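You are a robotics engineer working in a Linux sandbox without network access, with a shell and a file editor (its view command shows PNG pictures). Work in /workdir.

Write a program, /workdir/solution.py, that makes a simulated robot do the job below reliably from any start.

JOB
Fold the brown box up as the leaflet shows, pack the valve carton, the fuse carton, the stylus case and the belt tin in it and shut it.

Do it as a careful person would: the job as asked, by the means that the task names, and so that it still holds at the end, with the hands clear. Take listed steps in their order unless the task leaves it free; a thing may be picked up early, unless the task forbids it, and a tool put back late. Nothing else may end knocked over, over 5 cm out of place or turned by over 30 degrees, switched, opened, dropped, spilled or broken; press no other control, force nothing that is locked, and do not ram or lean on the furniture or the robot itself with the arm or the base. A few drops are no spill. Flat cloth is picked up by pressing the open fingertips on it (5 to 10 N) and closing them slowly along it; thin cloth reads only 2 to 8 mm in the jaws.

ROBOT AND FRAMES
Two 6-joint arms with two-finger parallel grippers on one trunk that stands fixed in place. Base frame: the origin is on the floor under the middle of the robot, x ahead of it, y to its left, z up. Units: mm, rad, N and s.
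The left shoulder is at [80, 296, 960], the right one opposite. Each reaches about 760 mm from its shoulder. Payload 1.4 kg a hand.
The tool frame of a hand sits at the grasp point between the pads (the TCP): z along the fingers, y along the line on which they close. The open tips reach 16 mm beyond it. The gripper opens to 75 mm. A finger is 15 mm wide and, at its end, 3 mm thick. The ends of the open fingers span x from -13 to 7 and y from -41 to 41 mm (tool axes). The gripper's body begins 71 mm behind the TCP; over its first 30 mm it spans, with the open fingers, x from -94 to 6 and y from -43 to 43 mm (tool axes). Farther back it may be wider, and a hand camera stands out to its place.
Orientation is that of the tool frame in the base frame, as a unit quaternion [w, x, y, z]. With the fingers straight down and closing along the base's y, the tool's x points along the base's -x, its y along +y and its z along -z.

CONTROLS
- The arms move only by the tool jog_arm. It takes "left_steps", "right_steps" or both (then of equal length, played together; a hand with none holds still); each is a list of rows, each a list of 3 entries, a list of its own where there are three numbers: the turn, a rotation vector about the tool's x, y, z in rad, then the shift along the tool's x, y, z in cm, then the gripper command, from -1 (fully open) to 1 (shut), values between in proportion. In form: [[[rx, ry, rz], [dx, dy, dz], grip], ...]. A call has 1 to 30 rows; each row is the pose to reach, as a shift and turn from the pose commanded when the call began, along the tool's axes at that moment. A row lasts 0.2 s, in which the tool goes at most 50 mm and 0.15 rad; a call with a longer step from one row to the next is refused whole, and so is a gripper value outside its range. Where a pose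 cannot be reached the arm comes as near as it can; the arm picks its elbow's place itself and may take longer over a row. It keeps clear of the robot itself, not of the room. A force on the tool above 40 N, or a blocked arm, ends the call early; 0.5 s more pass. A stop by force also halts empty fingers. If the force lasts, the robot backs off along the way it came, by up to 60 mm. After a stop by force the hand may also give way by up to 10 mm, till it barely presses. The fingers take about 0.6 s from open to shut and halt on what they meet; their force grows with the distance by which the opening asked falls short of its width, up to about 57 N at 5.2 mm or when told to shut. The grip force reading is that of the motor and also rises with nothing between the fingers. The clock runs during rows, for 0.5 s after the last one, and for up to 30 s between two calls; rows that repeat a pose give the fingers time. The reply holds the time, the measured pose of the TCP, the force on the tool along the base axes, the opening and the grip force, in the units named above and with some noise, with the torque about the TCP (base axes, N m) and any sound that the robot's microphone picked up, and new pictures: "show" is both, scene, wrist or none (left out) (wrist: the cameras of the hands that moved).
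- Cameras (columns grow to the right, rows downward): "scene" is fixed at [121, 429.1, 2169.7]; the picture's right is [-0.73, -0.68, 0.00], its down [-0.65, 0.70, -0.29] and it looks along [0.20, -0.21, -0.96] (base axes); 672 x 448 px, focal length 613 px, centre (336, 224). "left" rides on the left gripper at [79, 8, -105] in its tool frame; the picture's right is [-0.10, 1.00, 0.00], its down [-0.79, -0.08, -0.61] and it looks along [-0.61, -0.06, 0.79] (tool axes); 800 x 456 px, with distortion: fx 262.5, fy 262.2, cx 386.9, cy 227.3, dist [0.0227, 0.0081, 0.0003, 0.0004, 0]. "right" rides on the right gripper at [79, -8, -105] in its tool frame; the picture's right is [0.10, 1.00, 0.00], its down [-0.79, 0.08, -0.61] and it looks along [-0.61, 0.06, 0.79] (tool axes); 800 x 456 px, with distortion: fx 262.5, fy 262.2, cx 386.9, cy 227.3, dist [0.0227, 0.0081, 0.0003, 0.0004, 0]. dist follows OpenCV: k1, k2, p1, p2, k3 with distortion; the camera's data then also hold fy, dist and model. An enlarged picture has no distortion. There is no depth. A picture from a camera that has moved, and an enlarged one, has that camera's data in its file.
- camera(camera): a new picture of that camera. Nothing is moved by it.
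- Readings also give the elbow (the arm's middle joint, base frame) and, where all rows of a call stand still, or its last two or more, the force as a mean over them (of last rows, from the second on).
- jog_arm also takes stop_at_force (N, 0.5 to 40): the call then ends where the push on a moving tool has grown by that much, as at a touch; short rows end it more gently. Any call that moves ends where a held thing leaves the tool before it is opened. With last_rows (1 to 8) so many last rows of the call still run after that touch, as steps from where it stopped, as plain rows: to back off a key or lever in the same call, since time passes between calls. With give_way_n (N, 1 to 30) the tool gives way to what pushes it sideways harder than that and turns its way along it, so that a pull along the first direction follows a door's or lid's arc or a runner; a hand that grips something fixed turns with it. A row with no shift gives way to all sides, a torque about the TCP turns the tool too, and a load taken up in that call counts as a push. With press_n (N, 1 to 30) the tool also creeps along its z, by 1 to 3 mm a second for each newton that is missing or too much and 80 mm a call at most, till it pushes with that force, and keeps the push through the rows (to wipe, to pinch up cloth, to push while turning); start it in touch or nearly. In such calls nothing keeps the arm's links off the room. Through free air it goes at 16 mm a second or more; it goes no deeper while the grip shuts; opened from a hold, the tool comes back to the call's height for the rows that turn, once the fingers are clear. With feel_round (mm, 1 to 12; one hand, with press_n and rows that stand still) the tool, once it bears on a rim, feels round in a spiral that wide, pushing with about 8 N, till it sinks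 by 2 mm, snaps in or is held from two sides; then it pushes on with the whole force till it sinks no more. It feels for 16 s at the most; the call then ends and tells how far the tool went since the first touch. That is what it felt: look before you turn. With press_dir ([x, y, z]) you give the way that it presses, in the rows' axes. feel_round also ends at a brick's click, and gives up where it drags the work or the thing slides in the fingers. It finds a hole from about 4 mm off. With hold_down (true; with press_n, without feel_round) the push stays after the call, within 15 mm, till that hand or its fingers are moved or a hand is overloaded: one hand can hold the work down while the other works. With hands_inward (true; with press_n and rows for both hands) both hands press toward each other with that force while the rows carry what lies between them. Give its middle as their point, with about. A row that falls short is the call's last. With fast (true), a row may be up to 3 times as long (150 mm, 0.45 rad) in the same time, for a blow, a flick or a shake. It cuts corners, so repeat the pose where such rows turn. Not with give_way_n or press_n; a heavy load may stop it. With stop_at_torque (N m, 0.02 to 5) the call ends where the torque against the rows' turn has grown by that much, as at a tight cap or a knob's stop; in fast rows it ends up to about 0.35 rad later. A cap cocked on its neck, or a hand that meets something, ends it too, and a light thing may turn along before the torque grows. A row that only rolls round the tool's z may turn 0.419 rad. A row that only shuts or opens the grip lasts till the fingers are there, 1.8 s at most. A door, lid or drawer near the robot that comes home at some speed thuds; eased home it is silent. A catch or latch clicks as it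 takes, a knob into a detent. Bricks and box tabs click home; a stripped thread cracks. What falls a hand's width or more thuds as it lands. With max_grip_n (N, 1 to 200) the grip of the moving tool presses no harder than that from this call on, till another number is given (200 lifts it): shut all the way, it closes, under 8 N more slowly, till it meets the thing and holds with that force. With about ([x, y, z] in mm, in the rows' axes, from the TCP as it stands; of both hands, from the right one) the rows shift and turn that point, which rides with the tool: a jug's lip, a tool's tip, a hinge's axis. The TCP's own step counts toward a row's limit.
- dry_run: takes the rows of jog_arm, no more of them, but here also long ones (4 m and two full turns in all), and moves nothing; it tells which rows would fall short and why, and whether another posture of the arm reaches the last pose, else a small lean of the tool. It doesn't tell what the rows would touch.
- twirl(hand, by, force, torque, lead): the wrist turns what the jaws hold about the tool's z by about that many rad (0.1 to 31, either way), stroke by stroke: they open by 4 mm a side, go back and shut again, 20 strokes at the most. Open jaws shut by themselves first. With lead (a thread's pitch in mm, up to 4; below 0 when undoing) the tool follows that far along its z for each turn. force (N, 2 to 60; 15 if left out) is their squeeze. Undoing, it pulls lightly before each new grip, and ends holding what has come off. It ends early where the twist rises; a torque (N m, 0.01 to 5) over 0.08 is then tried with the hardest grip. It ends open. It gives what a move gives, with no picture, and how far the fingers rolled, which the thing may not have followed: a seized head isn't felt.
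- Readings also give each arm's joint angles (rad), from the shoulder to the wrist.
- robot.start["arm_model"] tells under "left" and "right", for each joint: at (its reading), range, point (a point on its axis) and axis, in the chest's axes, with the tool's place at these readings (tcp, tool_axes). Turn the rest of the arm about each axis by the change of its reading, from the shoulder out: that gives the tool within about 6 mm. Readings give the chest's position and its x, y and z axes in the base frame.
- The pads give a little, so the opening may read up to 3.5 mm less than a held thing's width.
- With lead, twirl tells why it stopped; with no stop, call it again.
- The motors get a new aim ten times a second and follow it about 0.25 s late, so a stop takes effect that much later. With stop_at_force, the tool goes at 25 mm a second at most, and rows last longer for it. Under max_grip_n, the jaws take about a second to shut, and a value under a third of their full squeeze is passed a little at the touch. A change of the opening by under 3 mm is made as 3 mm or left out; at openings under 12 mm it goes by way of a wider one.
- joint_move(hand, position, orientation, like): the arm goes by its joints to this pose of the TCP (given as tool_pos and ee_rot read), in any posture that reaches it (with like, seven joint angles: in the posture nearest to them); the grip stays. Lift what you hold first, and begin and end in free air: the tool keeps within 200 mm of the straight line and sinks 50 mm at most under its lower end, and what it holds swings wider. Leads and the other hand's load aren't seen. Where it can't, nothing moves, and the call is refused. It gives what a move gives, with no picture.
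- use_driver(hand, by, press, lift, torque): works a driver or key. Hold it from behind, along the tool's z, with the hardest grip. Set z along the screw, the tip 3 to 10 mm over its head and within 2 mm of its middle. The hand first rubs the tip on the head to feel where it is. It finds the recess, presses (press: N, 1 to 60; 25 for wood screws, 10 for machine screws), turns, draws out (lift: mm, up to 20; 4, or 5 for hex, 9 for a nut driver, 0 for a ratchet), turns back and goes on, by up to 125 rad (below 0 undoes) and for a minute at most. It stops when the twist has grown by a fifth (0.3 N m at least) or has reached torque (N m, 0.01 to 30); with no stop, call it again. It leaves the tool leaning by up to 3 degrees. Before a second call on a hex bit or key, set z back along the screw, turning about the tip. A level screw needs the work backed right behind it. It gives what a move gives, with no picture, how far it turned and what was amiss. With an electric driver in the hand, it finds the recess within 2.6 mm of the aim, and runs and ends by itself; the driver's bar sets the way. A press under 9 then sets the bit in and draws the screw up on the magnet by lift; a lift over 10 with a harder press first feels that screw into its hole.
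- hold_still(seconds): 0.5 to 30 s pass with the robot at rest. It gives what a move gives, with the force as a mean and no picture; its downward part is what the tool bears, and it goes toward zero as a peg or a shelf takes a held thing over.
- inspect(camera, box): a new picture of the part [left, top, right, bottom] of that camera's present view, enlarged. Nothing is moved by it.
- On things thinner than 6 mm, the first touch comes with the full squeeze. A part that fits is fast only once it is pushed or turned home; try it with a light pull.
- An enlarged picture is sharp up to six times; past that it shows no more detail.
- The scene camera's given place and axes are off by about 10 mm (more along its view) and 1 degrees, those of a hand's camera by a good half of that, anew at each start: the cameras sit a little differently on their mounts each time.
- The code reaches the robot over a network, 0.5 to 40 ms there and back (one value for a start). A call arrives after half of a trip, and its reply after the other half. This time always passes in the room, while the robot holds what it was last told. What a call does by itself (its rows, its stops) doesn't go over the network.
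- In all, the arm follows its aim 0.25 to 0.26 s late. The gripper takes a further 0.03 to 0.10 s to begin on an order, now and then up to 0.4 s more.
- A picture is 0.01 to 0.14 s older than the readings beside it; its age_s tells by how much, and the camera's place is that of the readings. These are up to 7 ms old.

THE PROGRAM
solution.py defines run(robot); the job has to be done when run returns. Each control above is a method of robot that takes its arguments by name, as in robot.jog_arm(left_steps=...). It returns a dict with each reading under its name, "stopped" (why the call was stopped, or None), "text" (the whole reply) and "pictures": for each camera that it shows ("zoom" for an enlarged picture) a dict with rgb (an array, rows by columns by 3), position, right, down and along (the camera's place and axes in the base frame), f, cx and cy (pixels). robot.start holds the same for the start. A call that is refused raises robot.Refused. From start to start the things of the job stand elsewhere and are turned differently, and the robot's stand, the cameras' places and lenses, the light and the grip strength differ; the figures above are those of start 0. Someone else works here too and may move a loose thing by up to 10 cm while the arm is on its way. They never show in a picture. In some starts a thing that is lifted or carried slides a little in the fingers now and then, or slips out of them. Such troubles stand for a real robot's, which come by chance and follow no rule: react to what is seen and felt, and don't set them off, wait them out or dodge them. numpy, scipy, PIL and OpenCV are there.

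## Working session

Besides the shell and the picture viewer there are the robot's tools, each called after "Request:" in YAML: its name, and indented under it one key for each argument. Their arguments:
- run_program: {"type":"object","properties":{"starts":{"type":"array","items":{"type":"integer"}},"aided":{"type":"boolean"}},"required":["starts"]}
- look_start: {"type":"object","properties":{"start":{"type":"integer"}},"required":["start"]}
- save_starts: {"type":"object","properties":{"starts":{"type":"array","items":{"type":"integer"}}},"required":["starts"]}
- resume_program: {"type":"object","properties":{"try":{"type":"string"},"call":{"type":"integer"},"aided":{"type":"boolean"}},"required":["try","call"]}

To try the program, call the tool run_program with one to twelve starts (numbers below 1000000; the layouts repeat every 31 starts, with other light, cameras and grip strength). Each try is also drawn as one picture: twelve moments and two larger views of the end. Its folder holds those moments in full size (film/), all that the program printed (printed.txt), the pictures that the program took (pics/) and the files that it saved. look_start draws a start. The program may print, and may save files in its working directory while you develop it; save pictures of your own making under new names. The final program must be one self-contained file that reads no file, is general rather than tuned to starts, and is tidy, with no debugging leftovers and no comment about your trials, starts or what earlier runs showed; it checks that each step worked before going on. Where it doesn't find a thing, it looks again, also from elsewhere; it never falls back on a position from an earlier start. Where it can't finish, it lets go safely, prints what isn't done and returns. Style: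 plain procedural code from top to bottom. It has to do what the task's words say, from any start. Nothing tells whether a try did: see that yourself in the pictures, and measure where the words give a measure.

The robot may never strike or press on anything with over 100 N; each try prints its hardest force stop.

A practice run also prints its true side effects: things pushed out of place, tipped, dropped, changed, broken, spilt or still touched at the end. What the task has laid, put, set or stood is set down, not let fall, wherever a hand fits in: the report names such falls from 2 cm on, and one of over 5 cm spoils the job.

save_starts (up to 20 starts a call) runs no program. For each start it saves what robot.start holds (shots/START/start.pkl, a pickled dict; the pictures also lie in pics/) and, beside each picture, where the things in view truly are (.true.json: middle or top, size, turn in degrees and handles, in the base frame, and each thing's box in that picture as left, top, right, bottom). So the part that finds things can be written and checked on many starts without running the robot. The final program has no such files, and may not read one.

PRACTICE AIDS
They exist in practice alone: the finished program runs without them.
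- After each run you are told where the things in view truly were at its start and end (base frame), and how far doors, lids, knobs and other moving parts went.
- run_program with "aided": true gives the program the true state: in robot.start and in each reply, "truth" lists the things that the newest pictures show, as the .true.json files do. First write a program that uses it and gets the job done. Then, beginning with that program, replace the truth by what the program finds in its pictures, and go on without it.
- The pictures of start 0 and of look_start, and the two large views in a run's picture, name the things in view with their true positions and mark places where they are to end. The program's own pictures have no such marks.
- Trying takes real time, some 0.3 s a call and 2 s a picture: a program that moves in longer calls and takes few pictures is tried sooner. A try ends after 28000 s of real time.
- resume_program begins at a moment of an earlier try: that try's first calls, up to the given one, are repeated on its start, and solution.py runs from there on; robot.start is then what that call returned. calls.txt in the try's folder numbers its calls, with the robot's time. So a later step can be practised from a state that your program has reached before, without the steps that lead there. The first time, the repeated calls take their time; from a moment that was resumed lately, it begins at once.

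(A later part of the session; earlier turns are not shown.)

```bash
cd /workdir; ls; wc -l dev/*.py
```

```text
__pycache__
dev
fit0.py
geo.py
mk.sh
pics
rect0.py
runs
shots
solution.py
start0
tools_truth.py
    82 dev/base.py
    21 dev/cal1.py
    25 dev/cal2.py
     3 dev/cal_s2.py
     8 dev/crop.py
    16 dev/e1.py
    16 dev/e10.py
    15 dev/e11.py
    12 dev/e12.py
    15 dev/e13.py
     5 dev/e14.py
    16 dev/e15.py
    10 dev/e16.py
     4 dev/e17.py
    18 dev/e18.py
     9 dev/e19.py
    11 dev/e2.py
    14 dev/e20.py
    26 dev/e21.py
     4 dev/e22.py
    22 dev/e23.py
    19 dev/e3.py
    21 dev/e4.py
     7 dev/e5.py
    32 dev/e6.py
     9 dev/e7.py
     8 dev/e8.py
    13 dev/e9.py
    38 dev/exp.py
    37 dev/flap.py
    57 dev/flatfit.py
    34 dev/fw.py
    43 dev/fw2.py
    17 dev/grip_shape.py
    41 dev/kin.py
    34 dev/kin0.py
    25 dev/lid.py
    31 dev/lid2.py
    34 dev/lid3.py
    48 dev/lid4.py
    23 dev/mock.py
     8 dev/mont.py
    71 dev/ops.py
    70 dev/ops2.py
    48 dev/pin.py
    17 dev/reach.py
    12 dev/rect.py
     4 dev/res.py
     4 dev/resume.py
    20 dev/stiff.py
    82 dev/x.py
    95 dev/y.py
  1354 total
```

```bash
cd /workdir; cat dev/lid4.py; cat dev/y.py
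```

```text
EX=np.array([1.,0,0]);EY=np.array([0,1.,0])
def el(D): return np.array([0,cos(D),sin(D)])
def nl(D): return np.array([0,-sin(D),cos(D)])
def lidp(x,bw,lid,s,d=-1.4): return np.array([x,69,1.4])+48*el(bw)+s*el(bw+lid)+d*nl(bw+lid)
def flapp(x,lid,fl,rho): return lidp(x,90,lid,129,0)+rho*el(90+lid+fl)-1.4*nl(90+lid+fl)
def peek():
    call('camera',camera='left');s=state();call('camera',camera='right');print('    ',s,state())
def onA(a,ax,roll,g=75):
    """hand with the front edge of finger A at a; axis elevation ax; roll 0: finger B to the left, camera to the front"""
    u=el(ax);j=-EX*cos(roll)+nl(ax)*sin(roll);c=nl(ax)*cos(roll)+EX*sin(roll);R=np.c_[c,np.cross(-u,c),-u]
    T=pose(R,a+j*g/2-6*c);return T,ap(inv(T),a),ap(inv(T),a+j*g)
def raiser(x,bw,lid,F,roll=0,side=0,s=74,**k):
    D=bw+lid;ax=max(82,D-35)
    a=lidp(x,bw,lid,129)-44*el(ax) if D<ax else lidp(x,bw,lid,np.interp(D,[82,110],[85,s]))
    T,A,B=onA(a,ax,roll);f=F*nl(max(D,88)+10)
    return W(T,75,f+side*EX,(A*F+B*side*1.5)/(F+side*1.5),**k)
def wallhold(side=0,N=15,x=15,**k): return W(rhand(np.array([x,-58,50.5]),-56,0,beta=0),0,np.array([-side,3.*(N>5),-N]),**k)
def closelid(b0=34,l0=17,w0=64):
    T0=inv(S.B)@raiser(-55,b0,l0,1)[0];T0[1,3]+=16;travel('left',T0,75,z=200)
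    T=inv(S.B)@wallhold()[0];travel('right',up(T,25),0);play(right=[W(up(T,8),0,n=2),W(T,n=3),wallhold(N=4,n=2)]);play('hold',right=[wallhold(n=5)])
    play('raise',left=[raiser(-55,a,b,F) for a,b,F in lin(14,(b0,90),(l0,26),(1.8,2.8))]);peek()
    play('roll',left=[raiser(-55,90,26,2.8,r) for r in (5,10,15,15)]);peek()
    xa=lambda xb,r:xb+75*cos(r)
    P=list(lin(3,(-127,-108),(15,18),(0,1.5)))+list(lin(6,(-108,-90),(18,27),(1.5,7)))+[(-90,27,7)]
    play('wing',left=[raiser(xa(xb,r),90,26,2.4,r,F) for xb,r,F in P],right=[wallhold(.7*F) for _,_,F in P]);peek()
    play('down',left=[raiser(xa(-90,27),90,b,3.2,27,7) for b in (31,36,41,46,51,55,55)]);peek()
    play('loose',left=[raiser(xa(-92,27),90,56,4.5,27,0,n=4),raiser(-32,90,56,4.5,12,n=3)],right=[wallhold(0,n=4)]);peek()
def keeper(x,lid,s,ax,roll,g,N,H=0,**k):
    T,A,B=onA(lidp(x-6*sin(-roll),90,lid,s),ax,roll,g);return W(T,g,np.array([0,-H,-N]),(A*N+B*H)/(N+H+1e-6),**k)
def backer(x,lid,N,H,s=50,**k):
    a=lidp(x,90,lid,s);d=np.array([x,71.5,38])-a;return keeper(x,lid,s,90+deg(np.arctan2(d[2],d[1])),-90,np.linalg.norm(d),N,H,**k)
def poker(x,lid,fl,F,off=O,rho=28,**k):
    p=flapp(x,lid,fl,rho);r=np.array([x,69,49.4])-p;return W(rhand(p+off,-48,0,beta=0),0,F*r/np.linalg.norm(r)-.5*Z*(F>0),**k)
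def tuck(x=-20):
    S.B=Bp(420,138,-43)
    play('settle',left=[keeper(-32,60,62,105,12,75,7,0,n=6)],right=[wallhold(N=6,n=6)]);peek();resetbox()
    play('turn',left=[keeper(xx,60,s,ax,r,75,N,0) for xx,s,ax,r,N in lin(12,(-32,x),(62,52),(105,88),(12,-90),(7,7))],right=[wallhold(N=10,n=4)]);peek();resetbox()
    play('back',left=[keeper(x,60,50,56,-90,70,7,0,n=4),backer(x,60,7,0,n=4)]);peek();resetbox()
    T=inv(S.B)@S.aim['right'][0];play('unload',right=[W(T,n=4),W(up(T,7),n=2)]);peek()
    play('free',right=[W(pose(np.eye(3),[0,-50,10])@T,v=15)]);peek();resetbox()
    if ang('LID')<50:return
    play(right=[poker(x,60,50,0,np.array([0,-35,0])),poker(x,60,50,0,np.array([0,-8,8]),n=2)])
    for P in ([(60,55,2),(60,65,3.5),(60,75,5)],[(60,85,6.5),(61,95,8),(62,105,9),(63,112,9.5),(63,112,9.5)],[(67,111,9.5),(71,109,9.5),(75,107,9),(78,105,9),(78,105,9)]):
        play('tuck',left=[backer(x,l,6,F*.9,n=2) for l,_,F in P],right=[poker(x,l,fl,F,n=2) for l,fl,F in P]);peek()
def run(robot):
    resume(robot)
    try: tuck()
    finally: save()
class S: pass
KP=np.array([80,80,80,18,11,11.]);FRIC=rad([.15,.42,.42,.42,.3,.22]);Z=np.array([0,0,1.]);O=np.zeros(3)
def azv(a): return np.array([np.cos(rad(a)),np.sin(rad(a)),0])
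def sin(a): return np.sin(rad(a))
def cos(a): return np.cos(rad(a))
def measured(r,h):
    w,x,y,z=r[h+'_ee_rot'];return pose(Rot.from_quat([x,y,z,w]).as_matrix(),r[h+'_tool_pos'])
def qnow(h): return np.array(S.last[h+'_joint angles'])[J]
def tipw(h): return fk(h,qnow(h)+S.dq[h])@TIP
def tipnow(h): return inv(S.B)@tipw(h)
def begin(robot):
    S.robot=robot;S.last=robot.start;S.log=[];S.n0=0;S.truth={};note(robot.start);S.scene=robot.start['pictures'].get('scene')
    S.dq={'left':rad([-1.38,1.05,-1.35,2.24,-1.02,2.19]),'right':rad([0.86,-0.22,1.08,-1.14,1.19,3.48])}
    S.B=pose(rz(8.6),[431,161.9,740]);S.cmd={h:measured(robot.start,h) for h in HANDS}
    S.aim={h:(tipw(h),75.,O,O) for h in HANDS};S.q={h:qnow(h)+S.dq[h] for h in HANDS};S.lag={h:np.zeros(6) for h in HANDS};snap()
KEEP=('B','cmd','aim','q','lag','scene','truth')
def snap(): S.log.append(pickle.loads(pickle.dumps({k:getattr(S,k) for k in KEEP}|{'r':S.last})))
def save(): pickle.dump(S.log,open('log.pkl','wb'))
def note(r):
    for t in r.get('truth',[]): S.truth[t['name']]=t
def call(name,**k):
    r=getattr(S.robot,name)(**k);note(r)
    if 'left_tool_pos' in r:S.last=r
    if r.get('stopped'):print('  stopped:',r['stopped'])
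    for kk in r:
        if 'out of reach' in kk or 'sound' in kk or 'heard' in kk: print('  ',kk,r[kk])
    snap();return r
def between(A,B,s): return pose(A[:3,:3]@rotv(s*logr(A[:3,:3].T@B[:3,:3])),A[:3,3]+s*(B[:3,3]-A[:3,3]))
def nsteps(A,B,v,w=.12): return max(1,int(np.ceil(max(np.linalg.norm(B[:3,3]-A[:3,3])/v,np.linalg.norm(logr(A[:3,:3].T@B[:3,:3]))/w))))
def W(T,gap=None,f=O,at=O,n=1,v=30):
    """waypoint in the box frame; f: force on the work, at: where it acts (tool axes, from the tips' middle)"""
    return S.B@T,gap,S.B[:3,:3]@f,np.asarray(at,float),n,v
def command(h,T,f,at):
    q,e=ik(h,T@inv(TIP))
    if e<-.03:raise RuntimeError(f'ik short {h} {e:.2f} {T[:3,3]} {deg(q)}')
    S.lag[h]=np.clip(S.lag[h]+(q-S.q[h])*FRIC/rad(.15),-FRIC,FRIC);S.q[h]=q
    d=jac(h,q,ap(T,at))[:3].T@f/1000/KP;d*=min(1,92/(1e-6+np.linalg.norm(jac(h,q,ap(T,[0,0,-16]))[:3]@d)))
    return fk(h,q-S.dq[h]+S.lag[h]+d)
def rowsof(h,ways):
    rows=[];C=S.cmd[h]
    for T,g,f,at,n,v in ways:
        T0,g0,f0,at0=S.aim[h];g=g0 if g is None else g;n=max(n,nsteps(T0,T,v))
        for s in np.arange(1,n+1)/n:
            D=command(h,between(T0,T,s),f0+s*(f-f0),at0+s*(at-at0));m=nsteps(C,D,45,.14)
            rows+=[(between(C,D,(k+1)/m),g0+s*(g-g0)) for k in range(m)];C=D
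        S.aim[h]=(T,g,f,at)
    return rows
def play(tag=None,grip=200,show=None,opts={},**ways):
    rows={h:rowsof(h,w) for h,w in ways.items()};n=max(len(r) for r in rows.values())
    for h in rows: rows[h]+=rows[h][-1:]*(n-len(rows[h]))
    for a in range(0,n,30):
        k=dict(opts,max_grip_n=grip)
        for h in rows:
            I=inv(S.cmd[h]);k[h+'_steps']=[[logr((I@T)[:3,:3]).tolist(),((I@T)[:3,3]/10).tolist(),float(np.clip(1-2*g/75,-1,1))] for T,g in rows[h][a:a+30]]
            S.cmd[h]=rows[h][a:a+30][-1][0]
        if show and a+30>=n:k['show']=show
        r=call('jog_arm',**k)
        if any('out of reach' in kk for kk in r):raise RuntimeError('short')
        if r['stopped']:
            for h in HANDS:S.cmd[h]=measured(r,h);S.aim[h]=(tipw(h),S.aim[h][1],O,O)
            S.log.pop();snap();break
    if tag is not None:
        print(f"#{len(S.log)-1+S.n0}",tag,' '.join(f"{h[0].upper()} d{S.B[:3,:3].T@(tipw(h)-S.aim[h][0])[:3,3]} F{np.round(S.B[:3,:3].T@r[h+'_contact_force']).astype(int)} g{r[h+'_finger_gap']}/{r[h+'_gripper_force']:.0f}" for h in rows),state())
    return r
SH={'left side':'LS','right side':'RS','left front ear':'LF','left back ear':'LB','right front ear':'RF','right back ear':'RB','front wall':'FW','wall top':'WT','inner wall':'IW','back wall':'BW','lid':'LID','left lid wing':'LW','right lid wing':'RW','lid flap':'FL'}
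def ang(k):
    n=[a for a,b in SH.items() if b==k][0];v=S.truth.get('brown box '+n);return v['now'] if v else 0
SEEN={}
def state():
    T={t['name']:t for t in S.last.get('truth',[])};seen=SEEN;s=''
    for k,v in SH.items():
        if 'brown box '+k in T and abs(T['brown box '+k]['now']-seen.get(v,0))>1.5:seen[v]=T['brown box '+k]['now'];s+=f" {v}{seen[v]:.0f}"
    b=T.get('brown box')
    if b:
        c=np.r_[b['centre'],b['yaw'],b['tilt']]
        if abs(c-seen.get('box',0)).max()>1.5:seen['box']=c;s+=f" box{c[0]:.0f},{c[1]:.0f},{c[2]:.0f},y{c[3]:.0f},t{c[4]:.0f}"
    return s
def zoomat(P,half,cam='scene'):
    p=S.scene;d=(S.B@np.r_[P,1])[:3]-p['position'];z=d@p['along'];u=d@p['right']/z*p['f']+p['cx'];v=d@p['down']/z*p['f']+p['cy'];s=half/z*p['f']
    H,Wd=p['rgb'].shape[:2];w=s*1.5;u=np.clip(u,w,Wd-w);v=np.clip(v,s,H-s)
    return call('inspect',camera=cam,box=[int(u-w),int(v-s),int(u+w),int(v+s)])
def resetbox():
    b=S.truth['brown box'];c=np.array(b['centre'][:2]);S.B=pose(rz(b['yaw']),[c[0],c[1],740])@pose(np.eye(3),[0,1.9,0])
def Bp(x,y,yaw): return pose(rz(yaw),[x,y,740])
def travel(h,T,gap=None,z=90):
    A1=inv(S.B)@S.aim[h][0];A1[2,3]=max(z,A1[2,3]);T1=T.copy();T1[2,3]=max(z,T[2,3])
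    A1=ease(h,A1);T1=ease(h,T1);qa=ik(h,S.B@A1@inv(TIP))[0];qb=ik(h,S.B@T1@inv(TIP))[0];n=int(abs(qa-qb).max()/.3)+1
    play(**{h:[W(A1)]+[W(inv(S.B)@fk(h,qa+(qb-qa)*k/n)@TIP,gap) for k in range(1,n+1)]+[W(T),W(T)]})
def up(T,z): return pose(np.eye(3),[0,0,z])@T
def ease(h,T):
    Tw=S.B@T;t=np.cross(Z,Tw[:3,3]-[60,300*SIDE[h],0]);t/=np.linalg.norm(t)
    for a in (0,-5,5,-10,10,-15,15,-20,20,-30,30,-40,-50):
        U=pose(rotv(t*rad(a))@Tw[:3,:3],Tw[:3,3])
        if ik(h,U@inv(TIP))[1]>.05:return inv(S.B)@U
    return T
```

```bash
cd /workdir; cat dev/kin.py; cat dev/mock.py; cat mk.sh; cat dev/res.py; cat dev/fw2.py; cat runs/063_start2/printed.txt; ls runs | tail -5
```

```text
import numpy as np, pickle, time, cv2
from scipy.spatial.transform import Rotation as Rot
np.set_printoptions(precision=1,suppress=True,linewidth=200)
HANDS=('left','right');SIDE={'left':1,'right':-1}
def pose(R,p):
    T=np.eye(4);T[:3,:3]=R;T[:3,3]=p;return T
def inv(T): return pose(T[:3,:3].T,-T[:3,:3].T@T[:3,3])
def ap(T,P): return np.asarray(P,float)@T[:3,:3].T+T[:3,3]
def rotv(v): return cv2.Rodrigues(np.asarray(v,float))[0]
def logr(R): return Rot.from_matrix(R).as_rotvec()
def Rx(a): c,s=np.cos(a),np.sin(a);return np.array([[1,0,0],[0,c,-s],[0,s,c]])
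def Ry(a): c,s=np.cos(a),np.sin(a);return np.array([[c,0,s],[0,1,0],[-s,0,c]])
def Rz(a): c,s=np.cos(a),np.sin(a);return np.array([[c,-s,0],[s,c,0],[0,0,1]])
rad=np.radians;deg=np.degrees
def rz(d): return Rz(rad(d))
def ry(d): return Ry(rad(d))
def rx(d): return Rx(rad(d))
DOWN=np.diag([-1.,1,-1]);J=[0,1,3,4,5,6]
LO=np.array([-2.583,-1.536,.035,-1.536,.035,-2.059]);HI=np.array([3.019,2.059,3.054,1.536,3.107,2.059])
UP,FORE,BEND,LINK,HAND=263.9,252.2,.240,74.6,np.array([43.9,0,166.0])
TIP=pose(np.eye(3),[0,0,16])
def chain(h,q):
    s=SIDE[h];A=Rz(-s*q[0]);P0=np.array([60,300*s,960.4]);P1=P0+20*A[:,0]
    P2=P1+UP*(A@Ry(q[1]))[:,2];P3=P2+FORE*(A@Ry(q[1]+q[2]-BEND))[:,2]
    B=A@Ry(q[1]+q[2]+q[3]);P4=P3+LINK*B[:,2];R=B@Rx(-s*(q[4]-np.pi/2))@Rz(-s*q[5])
    return pose(R,P4+R@HAND),np.array([P0,P1,P2,P3,P4,P4]),np.array([[0,0,-s],A[:,1],A[:,1],A[:,1],-s*B[:,0],-s*R[:,2]])
def fk(h,q): return chain(h,q)[0]
def jac(h,q,p):
    _,pt,ax=chain(h,q);return np.r_[np.cross(ax,p-pt).T,ax.T]
def ik(h,T):
    """joint angles and the margin (rad) to the nearest limit; negative: out of reach"""
    s=SIDE[h];R=T[:3,:3];W=T[:3,3]-R@HAND-[60,300*s,960.4];az=np.arctan2(W[1],W[0]);A=Rz(az);z=A.T@R[:,2]
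    pitch=np.arctan2(z[0],z[2])%(2*np.pi);tilt=-np.arcsin(np.clip(z[1],-1,1));X=(A@Ry(pitch)@Rx(tilt)).T@R[:,0]
    r=np.hypot(W[0],W[1])-20-LINK*np.sin(pitch);u=W[2]-LINK*np.cos(pitch)
    c=(r*r+u*u-UP**2-FORE**2)/(2*UP*FORE);e=np.arccos(np.clip(c,-1,1))
    q1=np.arctan2(r,u)-np.arctan2(FORE*np.sin(e),UP+FORE*np.cos(e));q2=e+BEND
    q=np.array([-s*az,q1,q2,pitch-q1-q2,np.pi/2-s*tilt,-s*np.arctan2(X[1],X[0])])
    return q,min((q-LO).min(),(HI-q).min(),(1-c)*2-.06)
def tool(p,cam,lean=0,toward=0):
    """fingertip pose; cam: azimuth of the camera side; the hand leans by lean degrees toward that azimuth"""
    a=rad(toward);return pose(rotv(rad(lean)*np.array([-np.sin(a),np.cos(a),0]))@rz(cam-180)@DOWN,p)
"""kinematic stand-in for the robot: catches Python and reach errors only"""
import sys,pickle,json,runpy,io,contextlib,os,numpy as np
sys.path.insert(0,'/workdir/dev');from kin import *
class Robot:
    class Refused(Exception):pass
    def __init__(s,n):
        s.start=pickle.load(open(f'/workdir/shots/{n}/start.pkl','rb'));s.start['truth']=json.load(open(f'/workdir/shots/{n}/pics/000_scene.true.json'))['things'];s.r=dict(s.start);s.n=0;s.rows=0
        s.T={h:fk(h,np.array(s.r[h+'_joint angles'])[J]) for h in HANDS}
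    def jog_arm(s,**k):
        s.n+=1;s.r=dict(s.r,stopped=None)
        for h in HANDS:
            if h+'_steps' in k:
                assert len(k[h+'_steps'])<=30;r,d,g=k[h+'_steps'][-1];s.T[h]=T=s.T[h]@pose(rotv(r),np.array(d)*10);q=ik(h,T)[0];n=len(k[h+'_steps'])
                s.r[h+'_joint angles']=list(np.insert(q,2,0));s.r[h+'_tool_pos']=T[:3,3];s.r[h+'_ee_rot']=np.roll(Rot.from_matrix(T[:3,:3]).as_quat(),1);s.r[h+'_finger_gap']=(1-g)*37.5
        s.rows+=n;return s.r
    def inspect(s,**k):return s.r
    camera=hold_still=dry_run=inspect
g=runpy.run_path('/workdir/solution.py');R=Robot(int(sys.argv[1]) if len(sys.argv)>1 else 2);os.chdir('/tmp')
g['run'].__globals__['resetbox']=lambda:None
if 'resume' in g:
    g['resume'](R);R.T={h:g['S'].cmd[h] for h in HANDS};R.start['truth']=list(g['S'].truth.values());R.r['truth']=R.start['truth']
with contextlib.redirect_stdout(io.StringIO()): g['run'](R)
print('mock ok',R.n,'calls',R.rows,'rows')
#!/bin/bash
cd /workdir; cat "$@" > solution.py; python3 -m py_compile solution.py
python3 dev/mock.py 2>&1 | tail -4 | cut -c1-250
import sys,pickle,numpy as np
run,c=sys.argv[1],int(sys.argv[2]);n0=int(sys.argv[3]) if len(sys.argv)>3 else 0
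L=pickle.load(open(f'/workdir/runs/{run}/log.pkl','rb'));d=L[c-n0];d.pop('r');d['scene']={k:(v if k!='rgb' else np.zeros((v.shape[0],v.shape[1],0))) for k,v in d['scene'].items()}
open('/workdir/dev/resume.py','w').write(f"def resume(robot):\n    begin(robot);S.n0={c}\n    for k,v in pickle.loads({pickle.dumps(d)!r}).items():setattr(S,k,v)\n    note(robot.start);S.log=[];snap()\n")
def ev(D): return np.array([0,-cos(D),sin(D)])
def nv(D): return np.array([0,sin(D),cos(D)])
def wallpt(x,phi,wt,iw,s): return np.array([x,-69,1.4])+48*ev(phi)+7*ev(phi+wt)+s*ev(phi+wt+iw)
def lin(n,*pairs): return zip(*[np.linspace(a,b,n+1)[1:] for a,b in pairs])
def look(c='left'): call('camera',camera=c);print('    ',state())
def about(R,p): return pose(R,np.asarray(p,float)-R@p)
def sidegrip(th,y=30,r=20,slant=26,sx=-1):
    return about(ry(-sx*(th-90)),[96.5*sx,0,1.4])@tool([96.5*sx,y,1.4+r],90,slant,90)
def rhand(c,lam,g,sg=1,beta=10):
    R=tool(O,180,lam,90)[:3,:3]@ry(-beta);return pose(R,c-sg*g/2*R[:,1])
def rtip(c,lam,g,F=O,ask=None,sg=1,**k): return W(rhand(c,lam,g,sg),g if ask is None else ask,F,[0,sg*g/2,0],**k)
def follow(h,steps,F,top,extra=lambda:{},tag=''):
    """steps: (pose, gap, contact in tool axes, push direction); the push grows till the fingertip keeps up"""
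    for T,g,at,n in steps:
        for k in range(4):
            play(**{h:[W(T,g,F*n,at,n=2)]},**extra())
            lag=(ap(T,at)-ap(tipnow(h),at))@n;Jv=jac(h,S.q[h],ap(S.B@T,at))[:3].T@(S.B[:3,:3]@n)
            print(f'   {tag} F{F:.1f} lag{lag:.0f} e{ap(tipnow(h),at)-ap(T,at)}',state())
            F=float(np.clip(F+.7*lag*1000/(Jv@(Jv/KP)),0,top))
            if lag<5 or F>=top:break
    return F
def frontwall(x=5):
    T=sidegrip(80);travel('left',up(T,45),36);play('side',left=[W(T,v=12),W(T),W(T,0),W(T,n=3)])
    P=lambda y,z:np.array([x,y,z]);out=lambda c,l,F=O,g=75,**k:rtip(c,l,g,F,sg=-1,**k)
    unhold('right',inv(S.B)@S.aim['right'][0]);travel('right',rhand(P(-200,25),-50,75,-1),75)
    L=lambda N,Fy=0,**k:W(sidegrip(92),f=np.array([0,-Fy,-N]),**k)
    tilt=about(rx(-5),[0,285,0]);play('tilt',left=[W(tilt@sidegrip(68),n=5),W(tilt@sidegrip(68),n=2)],right=[out(P(-195,7),-50,n=5)])
    play('under',right=[out(P(-125,6),-50,v=8),out(P(-103,6),-50,2*Z,v=8)])
    play('down',left=[L(0,n=5),L(18,3,n=4)],right=[out(P(-103,6),-50,5*Z,n=7)])
    wall=lambda a,r:np.array([x,-69,1.4])+r*ev(a)-1.4*nv(a)
    top=lambda a,b,c,s:wallpt(x,a,b,c,s)-1.4*nv(a+b+c)
    step=lambda c,l,g,sg,n:(rhand(c,l,g,sg),g,[0,sg*g/2,0],n)
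    follow('right',[step(wall(a,35),-46,75,-1,nv(a)) for a in range(20,91,10)],6,14,tag='FW')
    play('back',right=[out(wall(a,35),-46,F*nv(a)) for a,F in lin(5,(90,45),(7,0))]+[out(P(-125,15),-46,v=10),out(P(-190,25),-48,v=15),rtip(P(-175,36),-50,10,v=15,n=3),rtip(top(30,0,0,22),-50,10,v=8)])
    F=follow('right',[step(top(a,b,b,s),l,g,1,nv(a+2*b)) for a,b,l,g,s in lin(6,(32,90),(0,6),(-50,-40),(10,50),(22,28))],1,8,tag='up')
    F=follow('right',[step(top(90,b,12,28),l,50,1,nv(102+b)) for b,l in lin(9,(0,90),(-40,-15))],4,14,tag='WT')
    call('camera',camera='right')
    F=follow('right',[step(top(90,90,c,30),-15,g,1,nv(180+c*.6)) for c,g in lin(4,(12,52),(48,32))],F,16,tag='IW')
    call('camera',camera='right')
    mid=lambda g,z,l,D,ask:W(rhand(np.array([x,-70.4+g/2,z]),l,0),ask,np.array([0,1,-D]))
    play('squeeze',right=[mid(g,z,l,7,g-2) for g,z,l in lin(4,(30,14),(22,18),(-14,-3))]+[mid(10,18,0,4,0)]*4,show='wrist')
    play('open',right=[W(rhand(np.array([x,-65.5,18]),0,0),25,n=3),W(rhand(np.array([x,-65.5,80]),0,0),v=15)],show='wrist')
    play('off',left=[L(0,n=2),W(sidegrip(88),30,n=3),W(up(sidegrip(88),60),v=15)],show='both')
#244 settle L d[-7.  -2.7 -5.3] F[-2 -1  3] g75.1/0 R d[ 0.4  1.  -3.2] F[0 2 0] g0.0/39  LS89 RS89 LB90 RB90 FW89 WT83 IW96 BW89 LID67 LW87 RW87 FL44 box419,137,741,y-41,t0
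      
#247 turn L d[-7.1 -3.  -7.2] F[-2 -1  4] g74.7/0 R d[ 0.7 -1.1 -5.6] F[-2 -1  8] g0.0/38  LF90
      
Traceback (most recent call last):
  File "solution.py", line 300, in run
    try: tuck()
         ~~~~^^
  File "solution.py", line 291, in tuck
    play('back',left=[keeper(x,60,50,56,-90,70,7,0,n=4),backer(x,60,7,0,n=4)]);peek();resetbox()
    ~~~~^^^^^^^^^^^^^^^^^^^^^^^^^^^^^^^^^^^^^^^^^^^^^^^^^^^^^^^^^^^^^^^^^^^^^^
  File "solution.py", line 90, in play
    rows={h:rowsof(h,w) for h,w in ways.items()};n=max(len(r) for r in rows.values())
            ~~~~~~^^^^^
  File "solution.py", line 85, in rowsof
    D=command(h,between(T0,T,s),f0+s*(f-f0),at0+s*(at-at0));m=nsteps(C,D,45,.14)
  File "solution.py", line 76, in command
    if e<-.03:raise RuntimeError(f'ik short {h} {e:.2f} {T[:3,3]} {deg(q)}')
              ^^^^^^^^^^^^^^^^^^^^^^^^^^^^^^^^^^^^^^^^^^^^^^^^^^^^^^^^^^^^^^
RuntimeError: ik short left -0.03 [439.4 190.9 796.4] [  6.5  69.8  43.2  90.   60.3 -40.7]
059_start2
060_start2
061_start2
062_start2
063_start2
```

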